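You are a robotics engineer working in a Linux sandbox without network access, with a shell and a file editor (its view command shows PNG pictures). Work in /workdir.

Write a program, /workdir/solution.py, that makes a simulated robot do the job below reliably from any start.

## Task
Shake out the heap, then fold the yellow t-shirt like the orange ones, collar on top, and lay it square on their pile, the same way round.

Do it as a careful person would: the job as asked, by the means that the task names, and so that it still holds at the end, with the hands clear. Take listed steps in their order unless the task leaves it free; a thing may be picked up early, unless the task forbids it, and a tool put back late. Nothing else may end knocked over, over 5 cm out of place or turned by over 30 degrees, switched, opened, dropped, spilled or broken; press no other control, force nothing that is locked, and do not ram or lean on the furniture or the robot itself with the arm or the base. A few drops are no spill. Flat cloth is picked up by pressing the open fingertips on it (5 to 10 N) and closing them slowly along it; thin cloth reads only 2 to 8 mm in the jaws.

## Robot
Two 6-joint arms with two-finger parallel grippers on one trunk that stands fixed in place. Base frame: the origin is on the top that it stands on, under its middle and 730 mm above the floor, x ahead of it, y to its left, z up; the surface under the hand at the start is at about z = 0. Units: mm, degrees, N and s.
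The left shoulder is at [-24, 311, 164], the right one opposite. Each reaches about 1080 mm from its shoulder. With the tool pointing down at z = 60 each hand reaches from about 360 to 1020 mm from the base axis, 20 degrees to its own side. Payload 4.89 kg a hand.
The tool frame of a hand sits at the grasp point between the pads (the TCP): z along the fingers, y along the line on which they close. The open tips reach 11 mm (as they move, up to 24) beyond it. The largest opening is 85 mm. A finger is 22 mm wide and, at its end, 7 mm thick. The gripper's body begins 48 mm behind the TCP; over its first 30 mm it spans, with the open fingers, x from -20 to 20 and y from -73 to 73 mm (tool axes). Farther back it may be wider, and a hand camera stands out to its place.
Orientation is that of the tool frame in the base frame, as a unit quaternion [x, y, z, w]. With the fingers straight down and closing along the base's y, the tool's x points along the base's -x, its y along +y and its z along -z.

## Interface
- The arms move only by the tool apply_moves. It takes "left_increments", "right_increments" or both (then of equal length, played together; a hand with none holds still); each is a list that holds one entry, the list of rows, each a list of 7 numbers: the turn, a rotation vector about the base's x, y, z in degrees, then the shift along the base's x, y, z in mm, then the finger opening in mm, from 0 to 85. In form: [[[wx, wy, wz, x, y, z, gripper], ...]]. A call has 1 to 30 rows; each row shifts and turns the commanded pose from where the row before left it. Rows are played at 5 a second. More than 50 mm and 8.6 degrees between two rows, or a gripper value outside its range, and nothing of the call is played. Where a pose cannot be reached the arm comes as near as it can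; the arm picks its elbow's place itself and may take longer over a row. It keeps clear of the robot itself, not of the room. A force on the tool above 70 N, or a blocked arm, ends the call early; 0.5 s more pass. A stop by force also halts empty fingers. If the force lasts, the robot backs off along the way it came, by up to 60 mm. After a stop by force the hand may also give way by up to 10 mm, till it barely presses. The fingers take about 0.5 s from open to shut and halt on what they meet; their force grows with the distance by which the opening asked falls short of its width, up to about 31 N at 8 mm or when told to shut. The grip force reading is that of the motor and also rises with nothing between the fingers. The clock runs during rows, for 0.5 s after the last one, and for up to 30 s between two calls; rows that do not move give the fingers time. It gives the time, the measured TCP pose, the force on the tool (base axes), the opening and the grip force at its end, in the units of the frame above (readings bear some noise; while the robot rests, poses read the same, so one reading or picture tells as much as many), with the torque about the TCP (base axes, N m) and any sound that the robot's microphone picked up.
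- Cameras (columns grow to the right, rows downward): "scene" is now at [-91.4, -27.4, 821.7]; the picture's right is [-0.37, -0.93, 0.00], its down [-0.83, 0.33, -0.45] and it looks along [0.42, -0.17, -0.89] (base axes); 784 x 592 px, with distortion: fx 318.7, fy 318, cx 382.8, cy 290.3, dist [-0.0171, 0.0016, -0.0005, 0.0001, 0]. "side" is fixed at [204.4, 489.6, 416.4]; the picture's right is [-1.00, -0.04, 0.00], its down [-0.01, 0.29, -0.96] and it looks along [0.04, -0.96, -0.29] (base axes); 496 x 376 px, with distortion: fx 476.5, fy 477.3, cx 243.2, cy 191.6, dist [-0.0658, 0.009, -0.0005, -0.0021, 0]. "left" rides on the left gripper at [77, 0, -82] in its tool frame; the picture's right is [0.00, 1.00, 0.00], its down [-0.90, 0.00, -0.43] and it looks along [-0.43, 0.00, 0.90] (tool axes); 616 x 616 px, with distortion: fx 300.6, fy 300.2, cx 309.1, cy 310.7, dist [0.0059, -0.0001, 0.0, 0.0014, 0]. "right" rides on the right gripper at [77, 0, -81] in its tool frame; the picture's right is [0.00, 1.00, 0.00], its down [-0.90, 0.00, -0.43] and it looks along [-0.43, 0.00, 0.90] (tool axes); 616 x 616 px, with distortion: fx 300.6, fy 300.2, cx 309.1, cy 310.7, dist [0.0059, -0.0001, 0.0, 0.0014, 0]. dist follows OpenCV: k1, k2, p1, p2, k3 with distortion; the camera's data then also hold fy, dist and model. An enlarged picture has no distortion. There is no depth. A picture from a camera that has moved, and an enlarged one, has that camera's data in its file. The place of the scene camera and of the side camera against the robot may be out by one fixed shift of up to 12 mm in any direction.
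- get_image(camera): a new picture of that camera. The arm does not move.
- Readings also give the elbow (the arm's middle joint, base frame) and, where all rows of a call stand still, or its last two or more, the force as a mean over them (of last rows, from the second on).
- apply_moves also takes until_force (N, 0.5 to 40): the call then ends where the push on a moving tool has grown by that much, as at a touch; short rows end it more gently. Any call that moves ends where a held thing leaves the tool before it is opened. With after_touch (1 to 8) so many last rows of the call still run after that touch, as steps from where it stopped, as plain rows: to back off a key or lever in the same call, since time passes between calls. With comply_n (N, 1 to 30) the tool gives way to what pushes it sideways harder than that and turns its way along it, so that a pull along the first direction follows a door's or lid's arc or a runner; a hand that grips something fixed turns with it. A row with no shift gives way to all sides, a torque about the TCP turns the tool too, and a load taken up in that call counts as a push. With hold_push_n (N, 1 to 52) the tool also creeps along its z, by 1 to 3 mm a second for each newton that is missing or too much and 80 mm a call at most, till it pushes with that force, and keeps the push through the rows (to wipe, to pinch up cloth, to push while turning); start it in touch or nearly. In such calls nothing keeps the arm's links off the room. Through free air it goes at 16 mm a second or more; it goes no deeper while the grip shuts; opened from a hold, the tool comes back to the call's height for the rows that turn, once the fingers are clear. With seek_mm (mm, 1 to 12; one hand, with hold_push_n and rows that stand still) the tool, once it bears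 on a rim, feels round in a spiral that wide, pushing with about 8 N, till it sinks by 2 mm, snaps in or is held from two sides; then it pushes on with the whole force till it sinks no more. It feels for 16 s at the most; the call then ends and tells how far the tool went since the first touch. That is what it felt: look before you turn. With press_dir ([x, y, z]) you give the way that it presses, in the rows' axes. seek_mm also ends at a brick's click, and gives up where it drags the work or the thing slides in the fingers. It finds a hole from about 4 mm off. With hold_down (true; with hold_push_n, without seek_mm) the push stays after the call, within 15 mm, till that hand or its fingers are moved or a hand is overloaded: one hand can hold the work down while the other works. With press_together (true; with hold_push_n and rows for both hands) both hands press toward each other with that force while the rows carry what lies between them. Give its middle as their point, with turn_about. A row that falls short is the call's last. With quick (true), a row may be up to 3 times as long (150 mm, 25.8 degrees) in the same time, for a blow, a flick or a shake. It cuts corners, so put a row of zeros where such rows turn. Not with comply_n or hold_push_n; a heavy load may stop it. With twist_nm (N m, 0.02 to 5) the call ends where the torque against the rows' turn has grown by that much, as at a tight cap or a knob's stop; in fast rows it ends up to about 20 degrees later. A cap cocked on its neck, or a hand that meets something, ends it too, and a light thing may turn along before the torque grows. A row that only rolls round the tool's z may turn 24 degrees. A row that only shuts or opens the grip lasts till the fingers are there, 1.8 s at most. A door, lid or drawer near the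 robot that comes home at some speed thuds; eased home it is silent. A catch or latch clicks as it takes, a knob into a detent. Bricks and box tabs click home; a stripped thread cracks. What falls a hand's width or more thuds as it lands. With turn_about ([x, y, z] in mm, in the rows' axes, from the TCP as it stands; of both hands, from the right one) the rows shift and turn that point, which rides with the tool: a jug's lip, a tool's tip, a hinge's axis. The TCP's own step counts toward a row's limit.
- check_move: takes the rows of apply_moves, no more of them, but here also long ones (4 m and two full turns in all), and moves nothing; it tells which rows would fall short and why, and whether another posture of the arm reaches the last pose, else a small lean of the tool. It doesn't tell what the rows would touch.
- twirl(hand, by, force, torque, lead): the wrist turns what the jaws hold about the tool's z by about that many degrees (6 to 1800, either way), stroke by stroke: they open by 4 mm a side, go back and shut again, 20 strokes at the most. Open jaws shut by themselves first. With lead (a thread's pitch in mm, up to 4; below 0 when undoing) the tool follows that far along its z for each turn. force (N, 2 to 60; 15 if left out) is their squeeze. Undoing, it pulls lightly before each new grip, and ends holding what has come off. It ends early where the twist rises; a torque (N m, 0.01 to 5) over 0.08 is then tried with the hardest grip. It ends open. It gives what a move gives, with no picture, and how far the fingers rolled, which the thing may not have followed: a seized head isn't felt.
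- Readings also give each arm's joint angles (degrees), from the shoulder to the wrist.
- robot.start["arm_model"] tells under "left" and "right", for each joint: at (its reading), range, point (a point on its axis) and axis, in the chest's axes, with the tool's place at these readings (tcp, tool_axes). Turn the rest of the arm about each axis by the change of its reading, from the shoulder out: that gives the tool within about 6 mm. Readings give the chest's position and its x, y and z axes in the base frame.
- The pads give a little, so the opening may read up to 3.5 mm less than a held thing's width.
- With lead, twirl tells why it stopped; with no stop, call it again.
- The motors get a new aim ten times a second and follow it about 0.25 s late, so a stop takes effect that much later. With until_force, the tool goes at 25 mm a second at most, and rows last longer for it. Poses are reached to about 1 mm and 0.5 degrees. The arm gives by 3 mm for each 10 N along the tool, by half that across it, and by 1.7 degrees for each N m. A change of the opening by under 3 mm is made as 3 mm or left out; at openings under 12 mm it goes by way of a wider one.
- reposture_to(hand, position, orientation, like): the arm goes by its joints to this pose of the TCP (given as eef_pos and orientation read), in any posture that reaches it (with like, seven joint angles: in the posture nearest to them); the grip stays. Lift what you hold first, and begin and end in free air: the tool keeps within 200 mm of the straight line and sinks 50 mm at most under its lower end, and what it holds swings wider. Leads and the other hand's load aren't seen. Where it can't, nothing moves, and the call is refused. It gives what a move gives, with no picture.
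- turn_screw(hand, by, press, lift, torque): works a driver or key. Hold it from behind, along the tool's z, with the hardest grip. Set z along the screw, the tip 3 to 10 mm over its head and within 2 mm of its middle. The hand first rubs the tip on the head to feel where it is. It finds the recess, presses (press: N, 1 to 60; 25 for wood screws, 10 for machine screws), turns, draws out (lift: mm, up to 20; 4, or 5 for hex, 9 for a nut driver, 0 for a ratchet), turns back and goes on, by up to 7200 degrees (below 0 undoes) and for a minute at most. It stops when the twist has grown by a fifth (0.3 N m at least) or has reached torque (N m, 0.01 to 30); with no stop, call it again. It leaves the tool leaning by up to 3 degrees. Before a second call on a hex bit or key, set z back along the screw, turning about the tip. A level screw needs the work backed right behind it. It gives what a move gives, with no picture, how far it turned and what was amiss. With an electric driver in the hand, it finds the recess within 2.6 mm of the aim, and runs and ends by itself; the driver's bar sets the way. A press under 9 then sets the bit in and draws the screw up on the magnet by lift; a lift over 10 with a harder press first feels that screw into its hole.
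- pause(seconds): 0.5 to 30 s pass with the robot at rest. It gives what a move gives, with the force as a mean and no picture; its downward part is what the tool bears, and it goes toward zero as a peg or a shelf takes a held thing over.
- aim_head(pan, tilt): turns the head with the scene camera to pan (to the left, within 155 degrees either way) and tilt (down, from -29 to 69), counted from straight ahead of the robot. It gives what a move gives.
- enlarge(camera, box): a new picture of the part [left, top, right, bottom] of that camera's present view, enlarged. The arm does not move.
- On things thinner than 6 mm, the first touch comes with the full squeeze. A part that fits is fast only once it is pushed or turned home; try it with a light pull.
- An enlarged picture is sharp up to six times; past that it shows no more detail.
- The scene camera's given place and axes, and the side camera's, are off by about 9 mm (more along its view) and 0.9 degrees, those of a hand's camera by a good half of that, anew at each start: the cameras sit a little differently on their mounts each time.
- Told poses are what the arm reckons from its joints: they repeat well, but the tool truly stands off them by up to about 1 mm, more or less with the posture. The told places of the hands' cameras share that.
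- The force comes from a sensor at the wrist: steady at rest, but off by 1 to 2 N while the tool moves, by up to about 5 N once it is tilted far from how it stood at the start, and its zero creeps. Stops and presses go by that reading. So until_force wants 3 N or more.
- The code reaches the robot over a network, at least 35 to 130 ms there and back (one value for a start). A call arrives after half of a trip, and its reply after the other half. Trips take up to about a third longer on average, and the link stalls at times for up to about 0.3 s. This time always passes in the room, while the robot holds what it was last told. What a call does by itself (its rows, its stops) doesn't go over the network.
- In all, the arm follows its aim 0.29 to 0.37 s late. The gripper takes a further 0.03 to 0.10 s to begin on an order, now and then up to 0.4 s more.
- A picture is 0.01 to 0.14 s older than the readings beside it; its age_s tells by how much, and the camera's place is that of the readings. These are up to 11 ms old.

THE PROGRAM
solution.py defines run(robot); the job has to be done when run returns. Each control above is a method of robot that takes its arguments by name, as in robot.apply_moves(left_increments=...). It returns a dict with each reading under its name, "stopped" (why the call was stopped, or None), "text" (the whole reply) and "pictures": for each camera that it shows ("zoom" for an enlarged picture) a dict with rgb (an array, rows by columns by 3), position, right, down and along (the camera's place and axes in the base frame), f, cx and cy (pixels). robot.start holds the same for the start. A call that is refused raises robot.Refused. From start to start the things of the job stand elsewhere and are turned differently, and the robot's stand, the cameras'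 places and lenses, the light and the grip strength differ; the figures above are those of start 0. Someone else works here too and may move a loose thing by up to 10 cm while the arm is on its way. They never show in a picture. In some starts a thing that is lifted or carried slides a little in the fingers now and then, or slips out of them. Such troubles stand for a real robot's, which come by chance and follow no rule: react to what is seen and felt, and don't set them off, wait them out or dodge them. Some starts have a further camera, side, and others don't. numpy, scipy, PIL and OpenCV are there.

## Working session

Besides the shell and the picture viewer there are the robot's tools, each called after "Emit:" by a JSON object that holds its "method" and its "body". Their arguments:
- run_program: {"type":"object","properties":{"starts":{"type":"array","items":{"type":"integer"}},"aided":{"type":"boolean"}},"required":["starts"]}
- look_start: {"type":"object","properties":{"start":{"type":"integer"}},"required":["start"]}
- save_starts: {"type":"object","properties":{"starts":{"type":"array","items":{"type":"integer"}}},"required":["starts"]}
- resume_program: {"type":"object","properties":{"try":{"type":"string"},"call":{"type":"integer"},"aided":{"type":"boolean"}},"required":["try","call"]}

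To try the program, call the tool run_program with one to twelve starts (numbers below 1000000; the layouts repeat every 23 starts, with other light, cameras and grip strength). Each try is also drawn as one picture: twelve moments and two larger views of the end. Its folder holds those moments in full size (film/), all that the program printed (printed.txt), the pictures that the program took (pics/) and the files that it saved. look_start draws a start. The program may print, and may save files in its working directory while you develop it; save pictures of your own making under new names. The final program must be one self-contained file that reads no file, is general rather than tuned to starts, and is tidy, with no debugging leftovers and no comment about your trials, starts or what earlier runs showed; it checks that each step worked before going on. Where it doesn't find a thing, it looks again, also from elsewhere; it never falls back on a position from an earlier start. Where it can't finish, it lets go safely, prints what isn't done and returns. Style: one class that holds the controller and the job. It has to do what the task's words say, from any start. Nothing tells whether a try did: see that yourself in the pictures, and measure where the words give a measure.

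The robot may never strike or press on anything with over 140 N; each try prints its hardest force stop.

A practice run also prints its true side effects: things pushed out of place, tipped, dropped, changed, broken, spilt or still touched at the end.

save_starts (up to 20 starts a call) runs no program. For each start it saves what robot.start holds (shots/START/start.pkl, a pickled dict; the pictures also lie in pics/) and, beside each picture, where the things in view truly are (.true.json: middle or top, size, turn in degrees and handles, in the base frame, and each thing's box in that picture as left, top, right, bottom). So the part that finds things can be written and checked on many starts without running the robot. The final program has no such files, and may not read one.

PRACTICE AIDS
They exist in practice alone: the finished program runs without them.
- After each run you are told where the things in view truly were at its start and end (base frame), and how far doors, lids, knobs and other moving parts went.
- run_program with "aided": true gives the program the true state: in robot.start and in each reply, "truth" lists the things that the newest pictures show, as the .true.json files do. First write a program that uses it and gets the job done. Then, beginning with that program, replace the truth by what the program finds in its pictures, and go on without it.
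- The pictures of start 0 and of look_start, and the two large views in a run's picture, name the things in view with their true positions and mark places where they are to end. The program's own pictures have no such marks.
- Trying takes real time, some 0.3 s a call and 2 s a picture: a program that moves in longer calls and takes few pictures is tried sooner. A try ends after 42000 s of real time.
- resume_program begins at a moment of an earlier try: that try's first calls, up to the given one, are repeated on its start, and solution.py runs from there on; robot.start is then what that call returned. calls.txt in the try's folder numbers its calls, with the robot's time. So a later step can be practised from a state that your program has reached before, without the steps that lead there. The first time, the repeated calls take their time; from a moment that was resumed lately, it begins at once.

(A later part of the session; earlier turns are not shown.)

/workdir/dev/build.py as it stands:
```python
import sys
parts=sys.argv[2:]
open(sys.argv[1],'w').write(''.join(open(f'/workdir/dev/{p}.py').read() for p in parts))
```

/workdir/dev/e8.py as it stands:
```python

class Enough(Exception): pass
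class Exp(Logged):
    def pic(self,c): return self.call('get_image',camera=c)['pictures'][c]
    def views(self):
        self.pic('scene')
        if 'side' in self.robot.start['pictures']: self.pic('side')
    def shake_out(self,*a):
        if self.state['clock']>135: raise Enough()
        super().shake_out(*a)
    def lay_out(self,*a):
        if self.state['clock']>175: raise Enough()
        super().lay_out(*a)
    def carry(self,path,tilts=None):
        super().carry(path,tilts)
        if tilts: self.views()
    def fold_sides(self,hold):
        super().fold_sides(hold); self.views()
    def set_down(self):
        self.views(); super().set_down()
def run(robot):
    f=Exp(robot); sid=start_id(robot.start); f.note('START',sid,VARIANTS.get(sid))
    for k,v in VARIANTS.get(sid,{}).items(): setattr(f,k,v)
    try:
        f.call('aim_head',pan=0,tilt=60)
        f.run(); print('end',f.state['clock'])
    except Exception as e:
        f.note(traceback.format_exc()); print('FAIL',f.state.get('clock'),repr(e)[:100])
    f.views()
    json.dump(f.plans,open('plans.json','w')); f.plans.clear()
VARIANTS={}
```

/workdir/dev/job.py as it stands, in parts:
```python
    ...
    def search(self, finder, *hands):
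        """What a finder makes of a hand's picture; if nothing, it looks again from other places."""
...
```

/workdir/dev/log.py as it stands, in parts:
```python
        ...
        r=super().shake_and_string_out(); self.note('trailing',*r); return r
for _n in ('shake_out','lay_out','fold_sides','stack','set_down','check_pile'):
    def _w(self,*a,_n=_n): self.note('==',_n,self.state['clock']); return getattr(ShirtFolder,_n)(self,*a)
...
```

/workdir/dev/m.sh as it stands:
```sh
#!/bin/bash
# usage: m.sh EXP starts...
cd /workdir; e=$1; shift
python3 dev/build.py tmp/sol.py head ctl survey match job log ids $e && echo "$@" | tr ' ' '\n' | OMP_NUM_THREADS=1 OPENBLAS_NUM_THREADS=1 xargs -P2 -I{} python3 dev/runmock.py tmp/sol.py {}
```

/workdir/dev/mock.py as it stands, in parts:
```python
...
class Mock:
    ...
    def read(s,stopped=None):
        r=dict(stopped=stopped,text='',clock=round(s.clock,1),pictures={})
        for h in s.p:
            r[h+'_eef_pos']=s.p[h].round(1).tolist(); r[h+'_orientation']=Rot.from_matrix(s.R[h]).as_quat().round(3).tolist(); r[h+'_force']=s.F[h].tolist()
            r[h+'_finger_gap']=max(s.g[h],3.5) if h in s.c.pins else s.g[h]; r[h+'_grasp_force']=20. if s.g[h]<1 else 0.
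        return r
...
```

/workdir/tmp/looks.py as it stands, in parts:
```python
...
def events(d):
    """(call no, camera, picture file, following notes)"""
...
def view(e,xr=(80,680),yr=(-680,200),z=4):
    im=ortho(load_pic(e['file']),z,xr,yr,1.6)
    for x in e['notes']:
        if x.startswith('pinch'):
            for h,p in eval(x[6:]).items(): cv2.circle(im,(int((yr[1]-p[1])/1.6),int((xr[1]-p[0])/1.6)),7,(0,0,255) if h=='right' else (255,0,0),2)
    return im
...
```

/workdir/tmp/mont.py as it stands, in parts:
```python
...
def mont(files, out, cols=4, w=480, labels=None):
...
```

```bash
cd /workdir; python3 - <<'E'
s=open('dev/e8.py').read()
s=s.replace("VARIANTS={}","VARIANTS={2:dict(taper=15.),5:dict(inward=0.),6:dict(taper=15.,inward=10.),20:dict(waist_inset=30.),17:dict(taper=15.,inward=0.),11:dict(taper=15.),4:dict(taper=15.)}")
s=s.replace(">135",">145").replace(">175",">180")
open('dev/e8.py','w').write(s)
E
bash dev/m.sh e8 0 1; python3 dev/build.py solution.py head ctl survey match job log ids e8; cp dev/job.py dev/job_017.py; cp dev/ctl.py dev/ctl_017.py
```

```text
0 FAIL 146.9 Enough()
   real 14 clock 147
1 FAIL 178.1 Enough()
   real 15 clock 178
```

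Emit:
{"method": "run_program", "body": {"starts": [0,2,5,6,9,20,17,13,11,18,1,4], "aided": true}}

```text
start 0: the program ran to its end; ended at 205 s after 76 calls; force stops 0; side effects: none; picture: runs/017_start0/film.png
truly, at the start (base frame, mm): yellow t-shirt middle [283.0, -137.0, 35.0], its own corners (two of the hem, then the upper outer ends) [[288.0, -56.0, 2.0], [306.0, -132.0, 1.0], [185.0, -153.0, 1.0], [356.0, -76.0, 3.0]], the middle of its top edge [230.0, -228.0, 2.0], 17% lying open; folded orange t-shirt middle [248.0, 127.0, 37.0], turned -88.0 degrees; folded orange t-shirt middle [246.0, 119.0, 16.0], turned -90.0 degrees; laundry board middle [247.0, 120.0, 3.0], turned -89.0 degrees
truly, at the end (base frame, mm): yellow t-shirt middle [496.0, -346.0, 15.0], its own corners (two of the hem, then the upper outer ends) [[499.0, -133.0, 2.0], [499.0, -328.0, 1.0], [475.0, -625.0, 5.0], [583.0, -179.0, 1.0]], the middle of its top edge [572.0, -441.0, 5.0], 38% lying open; folded orange t-shirt middle [248.0, 127.0, 37.0], turned -88.0 degrees; folded orange t-shirt middle [246.0, 119.0, 16.0], turned -90.0 degrees
FAIL 204.3 Enough()

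start 2: the program ran to its end; ended at 169 s after 62 calls; force stops 0; side effects: none; picture: runs/017_start2/film.png
truly, at the start (base frame, mm): yellow t-shirt middle [263.0, -119.0, 35.0], its own corners (two of the hem, then the upper outer ends) [[259.0, -200.0, 2.0], [240.0, -124.0, 1.0], [361.0, -102.0, 1.0], [190.0, -180.0, 3.0]], the middle of its top edge [316.0, -28.0, 1.0], 17% lying open; folded orange t-shirt middle [274.0, 109.0, 37.0], turned -88.0 degrees; folded orange t-shirt middle [272.0, 102.0, 16.0], turned -90.0 degrees; laundry board middle [273.0, 103.0, 3.0], turned -89.0 degrees; blue shorts middle [502.0, 333.0, 33.0], its own corners (two of the hem, then the upper outer ends) [[554.0, 324.0, 1.0], [549.0, 441.0, 1.0], [441.0, 456.0, 3.0], [414.0, 306.0, 3.0]], the middle of its top edge [485.0, 411.0, 1.0], 18% lying open
truly, at the end (base frame, mm): yellow t-shirt middle [496.0, -216.0, 6.0], its own corners (two of the hem, then the upper outer ends) [[309.0, -16.0, 14.0], [272.0, -350.0, 9.0], [579.0, -491.0, 8.0], [584.0, 13.0, 10.0]], the middle of its top edge [482.0, -240.0, 6.0], 68% lying open; folded orange t-shirt middle [274.0, 109.0, 37.0], turned -88.0 degrees; folded orange t-shirt middle [272.0, 102.0, 16.0], turned -90.0 degrees
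FAIL 168.4 Enough()

start 5: the program ran to its end; ended at 171 s after 66 calls; force stops 0; side effects: none; picture: runs/017_start5/film.png
truly, at the start (base frame, mm): yellow t-shirt middle [283.0, -137.0, 35.0], its own corners (two of the hem, then the upper outer ends) [[288.0, -56.0, 2.0], [306.0, -132.0, 1.0], [185.0, -153.0, 1.0], [356.0, -76.0, 3.0]], the middle of its top edge [230.0, -228.0, 2.0], 17% lying open; folded orange t-shirt middle [241.0, 142.0, 37.0], turned -82.0 degrees; folded orange t-shirt middle [243.0, 139.0, 16.0], turned -85.0 degrees; laundry board middle [241.0, 135.0, 3.0], turned -84.0 degrees; blue shorts middle [502.0, 333.0, 33.0], its own corners (two of the hem, then the upper outer ends) [[554.0, 324.0, 1.0], [549.0, 441.0, 1.0], [441.0, 456.0, 3.0], [414.0, 306.0, 3.0]], the middle of its top edge [485.0, 411.0, 1.0], 18% lying open
truly, at the end (base frame, mm): yellow t-shirt middle [558.0, -218.0, 13.0], its own corners (two of the hem, then the upper outer ends) [[577.0, -499.0, 23.0], [450.0, -267.0, 2.0], [565.0, 21.0, 9.0], [416.0, -241.0, 9.0]], the middle of its top edge [601.0, -33.0, 2.0], 33% lying open; folded orange t-shirt middle [241.0, 142.0, 37.0], turned -82.0 degrees; folded orange t-shirt middle [243.0, 139.0, 16.0], turned -85.0 degrees
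FAIL 170.8 Enough()

start 6: the program ran to its end; ended at 207 s after 79 calls; force stops 0; side effects: none; picture: runs/017_start6/film.png
truly, at the start (base frame, mm): yellow t-shirt middle [283.0, -137.0, 35.0], its own corners (two of the hem, then the upper outer ends) [[288.0, -56.0, 2.0], [306.0, -132.0, 1.0], [185.0, -153.0, 1.0], [356.0, -76.0, 3.0]], the middle of its top edge [230.0, -228.0, 2.0], 17% lying open
truly, at the end (base frame, mm): yellow t-shirt middle [199.0, 224.0, 63.0], its own corners (two of the hem, then the upper outer ends) [[312.0, 225.0, 52.0], [296.0, 192.0, 54.0], [248.0, 281.0, 65.0], [250.0, 173.0, 63.0]], the middle of its top edge [323.0, 243.0, 52.0], 24% lying open; folded orange t-shirt middle [193.0, 220.0, 37.0], turned -90.0 degrees; folded orange t-shirt middle [190.0, 212.0, 16.0], turned -92.0 degrees
The yellow t-shirt does not lie neatly folded on the pile: the shirt does not lie square on the pile.
end 207.2

start 9: the program ran to its end; ended at 169 s after 61 calls; force stops 0; side effects: none; picture: runs/017_start9/film.png
truly, at the start (base frame, mm): yellow t-shirt middle [283.0, -137.0, 35.0], its own corners (two of the hem, then the upper outer ends) [[288.0, -56.0, 2.0], [306.0, -132.0, 1.0], [185.0, -153.0, 1.0], [356.0, -76.0, 3.0]], the middle of its top edge [230.0, -228.0, 2.0], 17% lying open
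truly, at the end (base frame, mm): yellow t-shirt middle [511.0, -294.0, 7.0], its own corners (two of the hem, then the upper outer ends) [[598.0, 7.0, 9.0], [341.0, -188.0, 8.0], [469.0, -505.0, 1.0], [354.0, -245.0, 5.0]], the middle of its top edge [504.0, -481.0, 2.0], 50% lying open; folded orange t-shirt middle [226.0, 205.0, 37.0], turned -75.0 degrees; folded orange t-shirt middle [229.0, 204.0, 16.0], turned -78.0 degrees
FAIL 168.8 Enough()

start 20: the program ran to its end; ended at 158 s after 56 calls; force stops 0; side effects: none; picture: runs/017_start20/film.png
truly, at the start (base frame, mm): yellow t-shirt middle [263.0, -119.0, 35.0], its own corners (two of the hem, then the upper outer ends) [[259.0, -200.0, 2.0], [240.0, -124.0, 1.0], [361.0, -102.0, 1.0], [190.0, -180.0, 3.0]], the middle of its top edge [316.0, -28.0, 2.0], 17% lying open; folded orange t-shirt middle [218.0, 207.0, 37.0], turned -86.0 degrees; folded orange t-shirt middle [219.0, 201.0, 16.0], turned -89.0 degrees; laundry board middle [217.0, 200.0, 3.0], turned -87.0 degrees
truly, at the end (base frame, mm): yellow t-shirt middle [507.0, -261.0, 9.0], its own corners (two of the hem, then the upper outer ends) [[586.0, 33.0, 30.0], [532.0, -265.0, 30.0], [303.0, -353.0, 1.0], [455.0, -306.0, 13.0]], the middle of its top edge [529.0, -459.0, 2.0], 45% lying open; folded orange t-shirt middle [218.0, 207.0, 37.0], turned -86.0 degrees; folded orange t-shirt middle [219.0, 201.0, 16.0], turned -89.0 degrees
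FAIL 158.1 Enough()

start 17: the program ran to its end; ended at 182 s after 63 calls; force stops 0; side effects: child tee is still touched; picture: runs/017_start17/film.png
truly, at the start (base frame, mm): yellow t-shirt middle [263.0, -119.0, 35.0], its own corners (two of the hem, then the upper outer ends) [[259.0, -200.0, 2.0], [240.0, -124.0, 1.0], [361.0, -102.0, 1.0], [190.0, -180.0, 3.0]], the middle of its top edge [316.0, -28.0, 2.0], 17% lying open; folded orange t-shirt middle [236.0, 183.0, 37.0], turned -96.0 degrees; folded orange t-shirt middle [233.0, 170.0, 16.0], turned -99.0 degrees; laundry board middle [234.0, 177.0, 3.0], turned -97.0 degrees; blue shorts middle [502.0, 333.0, 33.0], its own corners (two of the hem, then the upper outer ends) [[554.0, 324.0, 1.0], [549.0, 441.0, 1.0], [441.0, 456.0, 3.0], [414.0, 306.0, 3.0]], the middle of its top edge [485.0, 411.0, 1.0], 18% lying open
truly, at the end (base frame, mm): yellow t-shirt middle [502.0, -238.0, 13.0], its own corners (two of the hem, then the upper outer ends) [[507.0, -510.0, 21.0], [576.0, -287.0, 51.0], [565.0, -3.0, 8.0], [443.0, -221.0, 11.0]], the middle of its top edge [473.0, -71.0, 18.0], 40% lying open; blue shorts middle [502.0, 333.0, 33.0], its own corners (two of the hem, then the upper outer ends) [[554.0, 324.0, 1.0], [549.0, 441.0, 1.0], [441.0, 456.0, 3.0], [414.0, 306.0, 3.0]], the middle of its top edge [485.0, 411.0, 1.0], 18% lying open; folded orange t-shirt middle [236.0, 183.0, 37.0], turned -96.0 degrees; laundry board middle [234.0, 177.0, 3.0], turned -97.0 degrees; folded orange t-shirt middle [233.0, 170.0, 16.0], turned -99.0 degrees
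FAIL 181.5 Enough()

start 13: the program ran to its end; ended at 182 s after 61 calls; force stops 0; side effects: child tee is still touched; picture: runs/017_start13/film.png
truly, at the start (base frame, mm): yellow t-shirt middle [233.0, -87.0, 35.0], its own corners (two of the hem, then the upper outer ends) [[238.0, -6.0, 2.0], [256.0, -82.0, 1.0], [135.0, -104.0, 1.0], [306.0, -26.0, 3.0]], the middle of its top edge [180.0, -178.0, 2.0], 17% lying open
truly, at the end (base frame, mm): yellow t-shirt middle [442.0, -227.0, 14.0], its own corners (two of the hem, then the upper outer ends) [[464.0, -465.0, 39.0], [387.0, -226.0, 2.0], [342.0, -4.0, 3.0], [415.0, -222.0, 27.0]], the middle of its top edge [480.0, -66.0, 26.0], 35% lying open; laundry board middle [147.0, 204.0, 3.0], turned -87.0 degrees; folded orange t-shirt middle [148.0, 206.0, 16.0], turned -88.0 degrees; folded orange t-shirt middle [147.0, 211.0, 37.0], turned -86.0 degrees; blue shorts middle [452.0, 383.0, 33.0], its own corners (two of the hem, then the upper outer ends) [[504.0, 374.0, 1.0], [499.0, 491.0, 1.0], [391.0, 506.0, 3.0], [364.0, 356.0, 3.0]], the middle of its top edge [435.0, 461.0, 1.0], 18% lying open
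FAIL 182.3 Enough()

start 11: the program ran to its end; ended at 233 s after 86 calls; force stops 0; side effects: none; picture: runs/017_start11/film.png
truly, at the start (base frame, mm): yellow t-shirt middle [233.0, -187.0, 35.0], its own corners (two of the hem, then the upper outer ends) [[238.0, -106.0, 2.0], [256.0, -182.0, 1.0], [135.0, -204.0, 1.0], [306.0, -126.0, 3.0]], the middle of its top edge [180.0, -278.0, 2.0], 17% lying open; blue shorts middle [452.0, 283.0, 33.0], its own corners (two of the hem, then the upper outer ends) [[504.0, 274.0, 1.0], [499.0, 391.0, 1.0], [391.0, 406.0, 3.0], [364.0, 256.0, 3.0]], the middle of its top edge [435.0, 361.0, 1.0], 18% lying open
truly, at the end (base frame, mm): yellow t-shirt middle [139.0, 203.0, 64.0], its own corners (two of the hem, then the upper outer ends) [[261.0, 183.0, 51.0], [257.0, 212.0, 65.0], [140.0, 272.0, 53.0], [179.0, 177.0, 73.0]], the middle of its top edge [259.0, 197.0, 71.0], 22% lying open; folded orange t-shirt middle [140.0, 208.0, 37.0], turned -86.0 degrees; folded orange t-shirt middle [141.0, 202.0, 16.0], turned -89.0 degrees
The yellow t-shirt does not lie neatly folded on the pile: the shirt does not lie square on the pile.
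end 233.0

start 18: the program ran to its end; ended at 197 s after 79 calls; force stops 0; side effects: none; picture: runs/017_start18/film.png
truly, at the start (base frame, mm): yellow t-shirt middle [213.0, -169.0, 35.0], its own corners (two of the hem, then the upper outer ends) [[209.0, -250.0, 2.0], [190.0, -174.0, 1.0], [311.0, -152.0, 1.0], [140.0, -230.0, 3.0]], the middle of its top edge [266.0, -78.0, 2.0], 17% lying open; blue shorts middle [452.0, 283.0, 33.0], its own corners (two of the hem, then the upper outer ends) [[504.0, 274.0, 1.0], [499.0, 391.0, 1.0], [391.0, 406.0, 3.0], [364.0, 256.0, 3.0]], the middle of its top edge [435.0, 361.0, 1.0], 18% lying open
truly, at the end (base frame, mm): yellow t-shirt middle [139.0, 209.0, 62.0], its own corners (two of the hem, then the upper outer ends) [[255.0, 213.0, 52.0], [244.0, 147.0, 59.0], [196.0, 265.0, 74.0], [183.0, 149.0, 70.0]], the middle of its top edge [262.0, 198.0, 54.0], 24% lying open; folded orange t-shirt middle [135.0, 210.0, 37.0], turned -94.0 degrees; folded orange t-shirt middle [133.0, 199.0, 16.0], turned -96.0 degrees
The yellow t-shirt does not lie neatly folded on the pile: the shirt does not lie square on the pile.
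end 197.2

start 1: the program ran to its end; ended at 146 s after 56 calls; force stops 0; side effects: none; picture: runs/017_start1/film.png
truly, at the start (base frame, mm): yellow t-shirt middle [113.0, -169.0, 35.0], its own corners (two of the hem, then the upper outer ends) [[109.0, -250.0, 2.0], [90.0, -174.0, 1.0], [211.0, -152.0, 1.0], [40.0, -230.0, 3.0]], the middle of its top edge [166.0, -78.0, 2.0], 17% lying open; blue shorts middle [352.0, 283.0, 33.0], its own corners (two of the hem, then the upper outer ends) [[404.0, 274.0, 1.0], [399.0, 391.0, 1.0], [291.0, 406.0, 3.0], [264.0, 256.0, 3.0]], the middle of its top edge [335.0, 361.0, 1.0], 18% lying open
truly, at the end (base frame, mm): yellow t-shirt middle [361.0, -296.0, 7.0], its own corners (two of the hem, then the upper outer ends) [[438.0, 7.0, 6.0], [244.0, -261.0, 29.0], [430.0, -572.0, 24.0], [196.0, -179.0, 1.0]], the middle of its top edge [254.0, -428.0, 2.0], 51% lying open; folded orange t-shirt middle [69.0, 198.0, 37.0], turned -92.0 degrees; folded orange t-shirt middle [66.0, 188.0, 16.0], turned -95.0 degrees
FAIL 145.3 Enough()

start 4: the program ran to its end; ended at 174 s after 64 calls; force stops 0; side effects: none; picture: runs/017_start4/film.png
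truly, at the start (base frame, mm): yellow t-shirt middle [113.0, -169.0, 35.0], its own corners (two of the hem, then the upper outer ends) [[109.0, -250.0, 2.0], [90.0, -174.0, 1.0], [211.0, -152.0, 1.0], [40.0, -230.0, 3.0]], the middle of its top edge [166.0, -78.0, 2.0], 17% lying open; blue shorts middle [352.0, 283.0, 33.0], its own corners (two of the hem, then the upper outer ends) [[404.0, 274.0, 1.0], [399.0, 391.0, 1.0], [291.0, 406.0, 3.0], [264.0, 256.0, 3.0]], the middle of its top edge [335.0, 361.0, 1.0], 18% lying open
truly, at the end (base frame, mm): yellow t-shirt middle [352.0, -296.0, 8.0], its own corners (two of the hem, then the upper outer ends) [[256.0, -363.0, 2.0], [432.0, -592.0, 9.0], [229.0, -389.0, 1.0], [428.0, -42.0, 1.0]], the middle of its top edge [264.0, -137.0, 2.0], 50% lying open; folded orange t-shirt middle [75.0, 197.0, 37.0], turned -91.0 degrees; folded orange t-shirt middle [73.0, 187.0, 16.0], turned -94.0 degrees
FAIL 173.6 Enough()
```

```bash
cd /workdir; for s in 0 2 5 6 9 20 17 13 11 18 1 4; do echo "--- $s"; grep -E "^==|TROU|Error|trailing|^hold |^match|^box|^waist|^packet|^reach|^span" runs/017_start$s/log.txt | sed -E 's/trailing \[[^]]*\] \[[^]]*\] /T/; s/^match ([0-9-]+) \[[^]]*\] /M\1@/; s/== //; s/shake_out/SHAKE/; s/lay_out/LAY/; s/span /s/' | cut -c1-150 | tr '\n' ';'; echo; done
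```

```text
--- 0
M239@-34.0;SHAKE 15.8;T436.19;T428.99;T489.09;LAY 81.1;s540.31;M583@-136.2;hold (False, -1) False;LAY 104.5;TROUBLE the left hand holds no cloth;set_down 106.4;M314@28.7;SHAKE 116.7;T417.97;T463.53;T417.58;T469.65;T410.23;TROUBLE the shirt stays tangled;set_down 201.6;M298@-149.4;
--- 2
M227@149.9;SHAKE 14.9;T373.34;T483.83;T514.36;LAY 73.2;s555.75;M708@138.8;SHAKE 88.5;T515.9;LAY 117.0;s525.71;M640@-2.6;SHAKE 130.4;T491.59;LAY 156.2;s494.94;M515@-7.1;
--- 5
M235@-33.8;SHAKE 15.5;T431.3;T466.47;TROUBLE a move ended early: stopped in row 3 (right hand): the held thing left the tool; the commanded pose is now the measured one;set_down 64.8;M327@-22.3;SHAKE 67.8;T474.69;T478.53;T446.68;T371.07;T460.7;LAY 157.3;s492.2;M286@112.1;
--- 6
M240@-34.1;SHAKE 14.0;T444.75;T488.04;T437.16;T466.95;T504.77;LAY 114.7;s566.97;M798@-138.0;hold (False, -1) False;LAY 140.0;s467.3;M648@-78.1;hold (True, -1) True;fold_sides 162.2;s454.47;box [440.86, -196.19] -92.5 [473.51, 165.03] [[4.05, 4.98], [8.94, 5.16]] [81.46, 0.75];stack 173.8;waist 3549.01 [-10, 30];check_pile 195.8;packet [15.1, 8.63] -1.0 [234.2, 170.63] [221.84, 198.04] [[3.53, 2.13], [6.67, 4.81]] [-40.25, 0.31];reach [98.59, 77.97];TROUBLE the shirt does not lie square on the pile;
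--- 9
M236@-36.4;SHAKE 14.1;T444.58;T464.11;T445.87;T477.24;LAY 95.0;s509.58;M359@171.4;SHAKE 108.0;TROUBLE the right hand holds no cloth;set_down 121.6;M256@12.4;SHAKE 124.7;T521.1;LAY 154.2;s571.29;M362@-142.6;
--- 20
M238@149.2;SHAKE 14.4;T426.04;T476.76;T490.98;LAY 81.3;s519.02;M306@109.7;SHAKE 95.0;T504.71;LAY 120.6;s540.06;M658@-135.5;hold (False, -1) False;LAY 144.6;s454.63;M372@-79.7;
--- 17
M228@150.2;SHAKE 15.4;T425.16;T438.34;T472.26;LAY 75.1;s509.96;M306@165.1;SHAKE 88.0;T443.67;T388.46;T377.77;T435.61;T527.14;
--- 13
M236@-35.1;SHAKE 16.6;T271.94;T476.65;T430.1;T469.79;T416.8;TROUBLE the shirt stays tangled;set_down 115.0;M372@11.2;SHAKE 117.3;T455.02;T463.55;T498.05;
--- 11
M247@-34.1;SHAKE 15.8;T484.05;T406.02;T436.84;T527.35;LAY 104.3;s564.1;M847@145.8;SHAKE 117.5;T500.18;LAY 140.0;s557.94;M904@-144.0;hold (False, -1) True;LAY 164.7;s448.95;M647@-96.6;hold (True, 1) True;fold_sides 189.9;s457.53;box [370.97, -213.61] -87.0 [462.03, 160.43] [[27.25, 5.38], [6.16, 15.33]] [53.72, 11.27];stack 203.3;waist 11770.29 [-5, 15];check_pile 223.3;packet [10.59, 0.36] -1.0 [228.1, 168.07] [220.83, 197.23] [[1.94, 3.58], [5.87, 0.99]] [-66.16, 9.41];reach [83.16, 77.51];TROUBLE the shirt does not lie square on the pile;
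--- 18
M232@150.3;SHAKE 16.4;T410.64;T476.41;T451.22;T464.74;T530.87;LAY 106.7;s569.32;M841@-149.4;hold (False, -1) False;LAY 128.2;s455.95;M481@-79.7;hold (True, -1) True;fold_sides 152.1;s460.41;box [391.65, -195.77] -93.0 [488.26, 175.95] [[6.47, 5.35], [9.19, 3.1]] [78.08, 4.22];stack 164.9;waist 10479.62 [-10, 25];check_pile 187.2;packet [12.27, 3.04] -1.0 [241.69, 184.52] [228.27, 203.88] [[4.49, 7.37], [12.21, 5.33]] [-48.06, 3.61];reach [94.27, 87.11];TROUBLE the shirt does not lie square on the pile;
--- 1
M200@151.8;SHAKE 15.1;T326.88;T522.51;LAY 53.0;s560.97;M337@-139.4;SHAKE 66.2;T528.99;LAY 95.0;s568.21;M284@-5.9;SHAKE 107.9;T538.37;LAY 132.3;s571.61;M353@-125.1;
--- 4
M215@69.0;SHAKE 16.2;T463.69;T394.72;T445.97;T487.5;LAY 86.8;s550.84;M341@140.9;SHAKE 99.0;T529.57;LAY 121.7;s561.63;M431@138.4;SHAKE 134.3;T527.71;LAY 161.2;s554.5;M305@136.0;
```

```bash
cd /workdir/tmp; cat > looks2.py <<'E'
from looks import *
run=sys.argv[1]; cols=int(sys.argv[2]); ims=[];lab=[]
for s in sys.argv[3:]:
    for e in events(f'/workdir/runs/{run}_start{s}'):
        n=' '.join(e['notes'])
        if e['file'] and e['t']>20 and re.search('match|box|trailing',n):
            im=view(e,(130,680),(-680,150)); m=re.search(r'match (-?\d+)',n); t=re.search(r'trailing \[.*?\] \[.*?\] (\d+)',n)
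            ims.append(im); lab.append(f"{s} t{e['t']:.0f} "+('M'+m.group(1) if m else 'T'+t.group(1) if t else 'box'))
mont(ims,'/workdir/tmp/m1.png',cols,1960//cols,lab)
E
python3 looks2.py 017 8 0 2 5 9
```

```text
(no output)
```

View /workdir/tmp/m1.png

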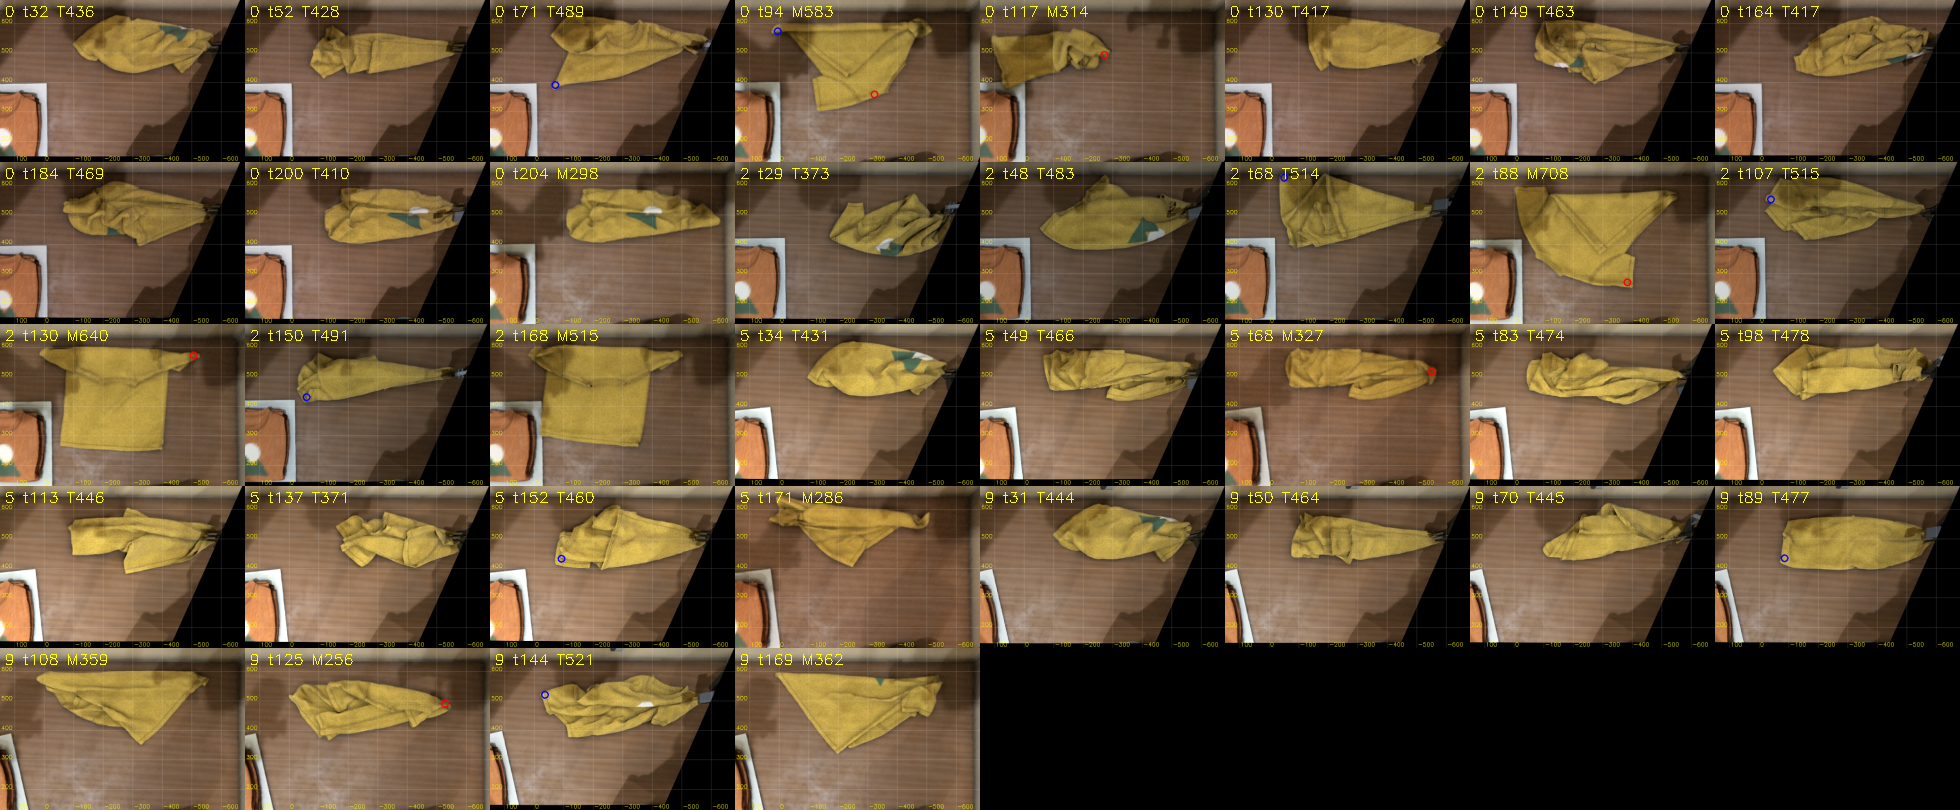

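```bash
cd /workdir; for d in runs/010_start*; do echo -n "${d##*start}: "; grep -E "^==|TROU|trailing|^match|^span" $d/log.txt | sed -E 's/trailing \[[^]]*\] \[[^]]*\] /T/; s/^match ([0-9-]+) \[[^]]*\] /M\1@/; s/== //; s/shake_out/SHAKE/; s/lay_out/LAY/; s/span /s/' | cut -c1-40 | tr '\n' ';' | cut -c1-330; echo; done; sed -n '/def corner_grasp/,/# -* folding/p' dev/job_010.py; sed -n '/    def pinch(self/,/def holds/p' runs/010_start0/solution.py
```

```text
0: M226@-30.3 {('sleeve', -1): ([358.0, -28;SHAKE 2.4;T307.14;T412.35;T489.1;LAY 59.9;s528.13;M863@-136.6 {('hem', 1): ([608.0, 24.0],;LAY 80.9;s443.29;M651@-77.5 {('hem', -1): ([594.0, -34.0];fold_sides 105.4;s453.99;stack 117.7;

10: M228@-34.4 {('sleeve', 1): ([210.0, -234;SHAKE 2.7;T452.9;T474.97;T483.88;LAY 59.6;s537.48;M848@-140.7 {('sleeve', -1): ([604.0, -5;SHAKE 73.6;T495.84;LAY 91.8;s536.82;M889@139.5 {('hem', -1): ([592.0, -578.0;LAY 111.6;s430.69;M854@96.8 {('hem', -1): ([208.0, -502.0];fold_sides 134.0;s441.8;stack 146.5;

13: M238@-34.1 {('sleeve', 1): ([158.0, -184;SHAKE 2.6;T452.23;T450.36;T500.7;LAY 55.1;s544.67;M539@-132.0 {('hem', 1): ([528.0, 94.0],;LAY 73.2;s461.72;M687@-84.9 {('hem', -1): ([558.0, 70.0],;fold_sides 91.4;s457.8;stack 105.0;TROUBLE a move ended early: out of reach;set_down 122.3;M326@-44.7 {('sleeve', -1): ([518.0, -70;

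14: M238@-34.5 {('sleeve', 1): ([214.0, -240;SHAKE 3.3;T414.36;T522.49;LAY 38.0;s561.08;M830@142.9 {('hem', -1): ([616.0, -528.0;LAY 58.6;s456.55;M601@83.2 {('hem', -1): ([338.0, -460.0];LAY 80.2;s466.64;M704@100.0 {('hem', -1): ([202.0, -496.0;fold_sides 104.3;s461.8;stack 116.8;

17: M227@149.9 {('sleeve', -1): ([194.0, -22;SHAKE 2.8;T431.52;T381.52;T458.67;T500.51;LAY 83.2;s544.35;M797@-136.9 {('hem', 1): ([584.0, 52.0],;LAY 108.9;s449.65;M655@-80.6 {('hem', -1): ([596.0, 26.0],;LAY 130.4;s456.41;M802@-98.6 {('hem', -1): ([512.0, -22.0];fold_sides 151.5;

19: M236@-33.6 {('sleeve', 1): ([170.0, -274;SHAKE 3.5;T402.27;T484.16;T453.22;T501.93;LAY 78.6;s560.91;M580@-141.1 {('hem', 1): ([572.0, -42.0];LAY 104.2;s441.4;M626@-80.1 {('hem', -1): ([554.0, -2.0],;

2: M240@149.6 {('sleeve', -1): ([190.0, -23;SHAKE 3.5;T461.86;T417.67;T534.9;LAY 53.6;s563.91;M773@145.1 {('hem', -1): ([582.0, -520.0;LAY 74.8;s445.33;M579@87.5 {('hem', -1): ([332.0, -498.0];fold_sides 93.5;s452.1;stack 107.4;

20: M232@149.1 {('sleeve', -1): ([192.0, -22;SHAKE 2.7;T350.45;T420.12;T450.7;T543.11;LAY 67.0;s568.27;M966@-138.8 {('hem', 1): ([594.0, 40.0],;LAY 87.5;s438.94;M895@-99.4 {('hem', -1): ([528.0, -20.0];fold_sides 109.7;s450.13;stack 121.7;

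3: M229@150.1 {('sleeve', -1): ([188.0, -22;SHAKE 3.4;T374.63;T459.63;T514.44;LAY 59.2;s574.58;M815@138.1 {('hem', -1): ([590.0, -552.0;LAY 80.4;s432.81;M429@90.1 {('hem', -1): ([394.0, -420.0];SHAKE 93.1;T510.26;LAY 116.9;s575.44;M851@140.9 {('hem', -1): ([576.0, -550.0;LAY 138.3;s449.64;M672@80.9 {('hem', -1): ([274.0, -382.0];

5: M235@-33.7 {('sleeve', 1): ([216.0, -232;SHAKE 2.9;T444.69;T473.13;T493.92;LAY 64.5;s547.5;M758@-136.7 {('hem', 1): ([594.0, 40.0],;LAY 90.2;s448.76;M585@-84.4 {('hem', -1): ([570.0, -16.0];LAY 113.8;s452.01;M873@-98.4 {('hem', -1): ([514.0, -64.0];fold_sides 132.9;s455.73;stack 146.2;

6: M236@-34.4 {('sleeve', 1): ([218.0, -232;SHAKE 3.4;T417.06;T452.03;T493.57;LAY 57.2;s544.2;M737@-131.1 {('hem', 1): ([598.0, 72.0],;LAY 82.5;s440.87;M556@-79.5 {('hem', -1): ([606.0, 38.0],;LAY 106.0;s467.75;M748@-97.8 {('hem', -1): ([514.0, -36.0];LAY 125.3;s447.57;M752@-81.0 {('hem', -1): ([586.0, 44.0],;

9: M241@-35.4 {('sleeve', 1): ([200.0, -234;SHAKE 3.5;T456.35;T444.54;T463.63;LAY 58.2;s502.93;M658@-127.6 {('hem', 1): ([564.0, -4.0],;LAY 81.3;TROUBLE a move ended early: stopped in r;set_down 82.8;M268@136.1 {('sleeve', -1): ([350.0, -30;SHAKE 91.0;T496.33;LAY 114.0;s538.2;M768@135.1 {('hem', -1): ([572.0, -560.0;LAY 134.5;s459.

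    def corner_grasp(tip, out, turn=0.0):
        return Grasp(tip - INSET * out, (heading(out) + 90, heading(out)), turn)

    def shake_and_string_out(self):
        """Shake the shirt in the right hand and lay it in a line; return its far tip, way out and length."""
        lane, end = self.wall_x - 135, self.wall_y + 120
        route = [stop(z=170), stop((lane - 70, end + 350), 590, speed=550)]
        route += [stop(z=z, speed=700) for z in (590, 480, 480, 590, 590, 480, 480, 590)]
        route += [stop((lane - 10, end + 540), 585, speed=450), stop(rows=2), stop((lane, end + 440), 470),
                  stop((lane, end + 70), 70, speed=450), stop((lane, end), 30, speed=350)]
        aside = stop((self.wall_x - 330, self.wall_y + 1030), 430, 0, speed=600)
        watch = stop((self.wall_x - 230, end + 480), 400, 0, grip=85, speed=600)
        self.move(right=route, left=[aside] * (len(route) - 2) + [watch])
        self.check_hold("right")
        mask = self.shirt_mask(self.colours(self.photograph("left"), 6.0))
        here = self.pose("right")[:2]
        tips = self.find_tips(mask)
        if not tips:
            raise Trouble("no corner of the shirt sticks out")
        tip, out, _ = max(tips, key=lambda found: np.linalg.norm(found[0] - here))
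        return tip, out, np.linalg.norm(tip - here)

    def shake_out(self, mask, match):
        """Shake the shirt by one tip after another till it hangs full length, then lay it out by both ends."""
        grasp, self.lowest_tip = self.choose_tip(mask, match), None
        for enough in (485, 485, 460, 420):
            self.pinch({"right": grasp}, clearance=150.0)
            tip, out, length = self.shake_and_string_out()
            grasp = self.corner_grasp(tip, out)
            if length > enough:
                break
            self.move(right=self.withdrawal("right"), left=[stop((self.wall_x - 330, self.wall_y + 1030), 430)])
        else:
            raise Trouble("the shirt stays tangled")
        self.pinch({"left": grasp})
        self.lay_out(self.wall_y + 410, 1, 330.0)
        self.lowest_tip = self.pose("left")[:2]

    def hang(self, middle, height):
        """Lift the shirt with both hands and pull it taut between them; return their span."""
        self.carry(self.lift_path(middle, 90.0, height, 15.0))
        rows = np.zeros((20, 7))
        for _ in range(2):
            rows[:, 4] = min(5.0, (600 - self.hand_line()[2]) / 40)
            if self.play({"left": rows, "right": -rows}, until_force=3.5) or self.hand_line()[2] > 590:
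                break
        self.check_hold(*HANDS)
        return self.hand_line()[2] - 12

    def lay_out(self, y, way, drop):
        """Hang the shirt from both hands, shake it and draw it out over the table, away from the robot or toward it."""
        height, middle = drop + 60, self.wall_x - 250
        span = self.hang(np.array([middle, y]), height)
        near, far = max(self.wall_x - 450, 215), self.wall_x - 70
        first, last = (near, far)[::way]
        path = [(middle, height + dz, 700, 1) for dz in (0, -90, -90, 0, 0)]
        path += [(first, height, 350, 1), (first, min(far - near + 20, drop + 25), 250, 3),
                 (last - 50 * way, 70, 330, 1), (last, 20, 250, 1)]
        self.carry([self.line_point(np.array([x, y]), 90.0, span, z, speed=speed, rows=rows) for x, z, speed, rows in path])

    # ---------------------------------------------------------------- folding
    def pinch(self, grasps, height=0.0, opening=OPENING, clearance=110.0, wait=4):
        """Press the open fingertips on the cloth at each hand's place and shut them slowly along it."""
        self.approach(grasps, height, opening, clearance)
        rows = np.zeros((wait + 5 + self.trail, 7))
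        rows[:wait + 5, 6] = opening * np.concatenate([np.ones(wait), np.linspace(0.8, 0, 5)])
        rows[wait:wait + 5, 3] = [0.6, -0.6, 0.6, -0.6, 0.6]    # rows that move do not wait for the fingers
        self.play({h: rows for h in grasps}, hold_push_n=7.0)
        self.check_hold(*grasps)

    def holds(self, hand):
    def pinch(self,grasps,*a,**k):
        self.note('pinch',{h:g.place.round().tolist() for h,g in grasps.items()}); super().pinch(grasps,*a,**k)
    def hang(self,*a):
        r=super().hang(*a); self.note('span',r); return r
for _n in ('shake_out','lay_out','fold_sides','stack','set_down'):
    def _w(self,*a,_n=_n): self.note('==',_n,self.state['clock']); return getattr(ShirtFolder,_n)(self,*a)
    setattr(Logged,_n,_w)
IDS={0: (388.5, 381.1, 319), 1: (387.7, 350.8, 352), 2: (561.1, 366.7, 396), 3: (385.8, 510.5, 357), 4: (386.6, 340.1, 380), 5: (475.2, 357.1, 326), 6: (388.0, 424.3, 412), 7: (558.3, 405.9, 362), 8: (560.0, 379.4, 317), 9: (560.8, 485.1, 315), 10: (474.3, 414.7, 347), 11: (473.6, 468.6, 319), 12: (560.7, 330.0, 349), 13: (474.5, 461.6, 317), 14: (386.4, 329.0, 326), 15: (561.0, 474.0, 315), 16: (388.6, 340.4, 380), 17: (474.7, 381.3, 352), 18: (387.2, 309.4, 333), 19: (474.6, 337.3, 370), 20: (385.3, 453.9, 375), 21: (470.9, 440.0, 356), 22: (557.0, 455.9, 315), 23: (474.0, 334.5, 384), 24: (388.2, 374.9, 364), 25: (559.4, 346.2, 344)}
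def start_id(st):
    k=(st["left_eef_pos"][0],st["right_eef_pos"][0],round(st["pictures"]["scene"]["f"]))
    return min(IDS,key=lambda i:sum(abs(a-b) for a,b in zip(IDS[i],k)))

class Enough(Exception): pass
class Exp(Logged):
    lays=0
    def pic(self,c): return self.call('get_image',camera=c)['pictures'][c]
    def views(self):
        self.pic('scene')
        if 'side' in self.robot.start['pictures']: self.pic('side')
    def locate_pile(self):
        super().locate_pile(); self.note('pile',*self.pile)
    def shake_and_string_out(self):
        r=super().shake_and_string_out(); self.note('trailing',*r); return r
    def shake_out(self,*a):
        if self.state['clock']>115: raise Enough()
        super().shake_out(*a)
    def play(self,inc,**o):
        if self.state['clock']>(185 if self.sides_folded else 150): raise Enough()
        r=super().play(inc,**o)
        if 'until_force' in o: self.views()
        if 'hold_push_n' in o and len(inc)==2:
            for h in inc: self.pic(h)
        return r
    def go_and_look(self):
        if self.sides_folded and self.holds('left') and self.holds('right'):
            for c in ('left','right'): self.pic(c)
            self.views()
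        super().go_and_look()

def run(robot):
    f=Exp(robot); sid=start_id(robot.start); f.note('START',sid)
    for k,v in VARIANTS.get(sid,{}).items(): setattr(f,k,v)
    try:
        f.call('aim_head',pan=-20,tilt=55)
        f.job(); f.pic('left'); f.pic('right'); print('done',f.stacked,f.state['clock'])
    except Exception as e:
        f.note(traceback.format_exc()); print('FAIL',f.state.get('clock'),repr(e)[:100])
    f.views()
    import json; json.dump(f.plans,open('plans.json','w')); f.plans.clear()
B=dict(box_tolerance=200.,trail=0)
VARIANTS={0:B, 2:dict(B,z_depth=30.), 3:dict(B,z_speed=120.,peel=120.), 5:dict(B,trail=1,z_depth=0.), 6:dict(B,z_depth=30.,z_back=30.,waist_opening=30.),
 9:dict(B,trail=1,peel=120.), 10:dict(B,z_back=30.,pile_lead=55.), 13:dict(B,z_depth=30.,z_speed=120.), 14:dict(B,z_speed=300.,waist_opening=30.), 17:dict(B,trail=1,z_back=-10.),
 19:dict(B,waist_inset=26.), 20:dict(B,z_depth=0.,z_back=30.,final_tilt=0.)}
```

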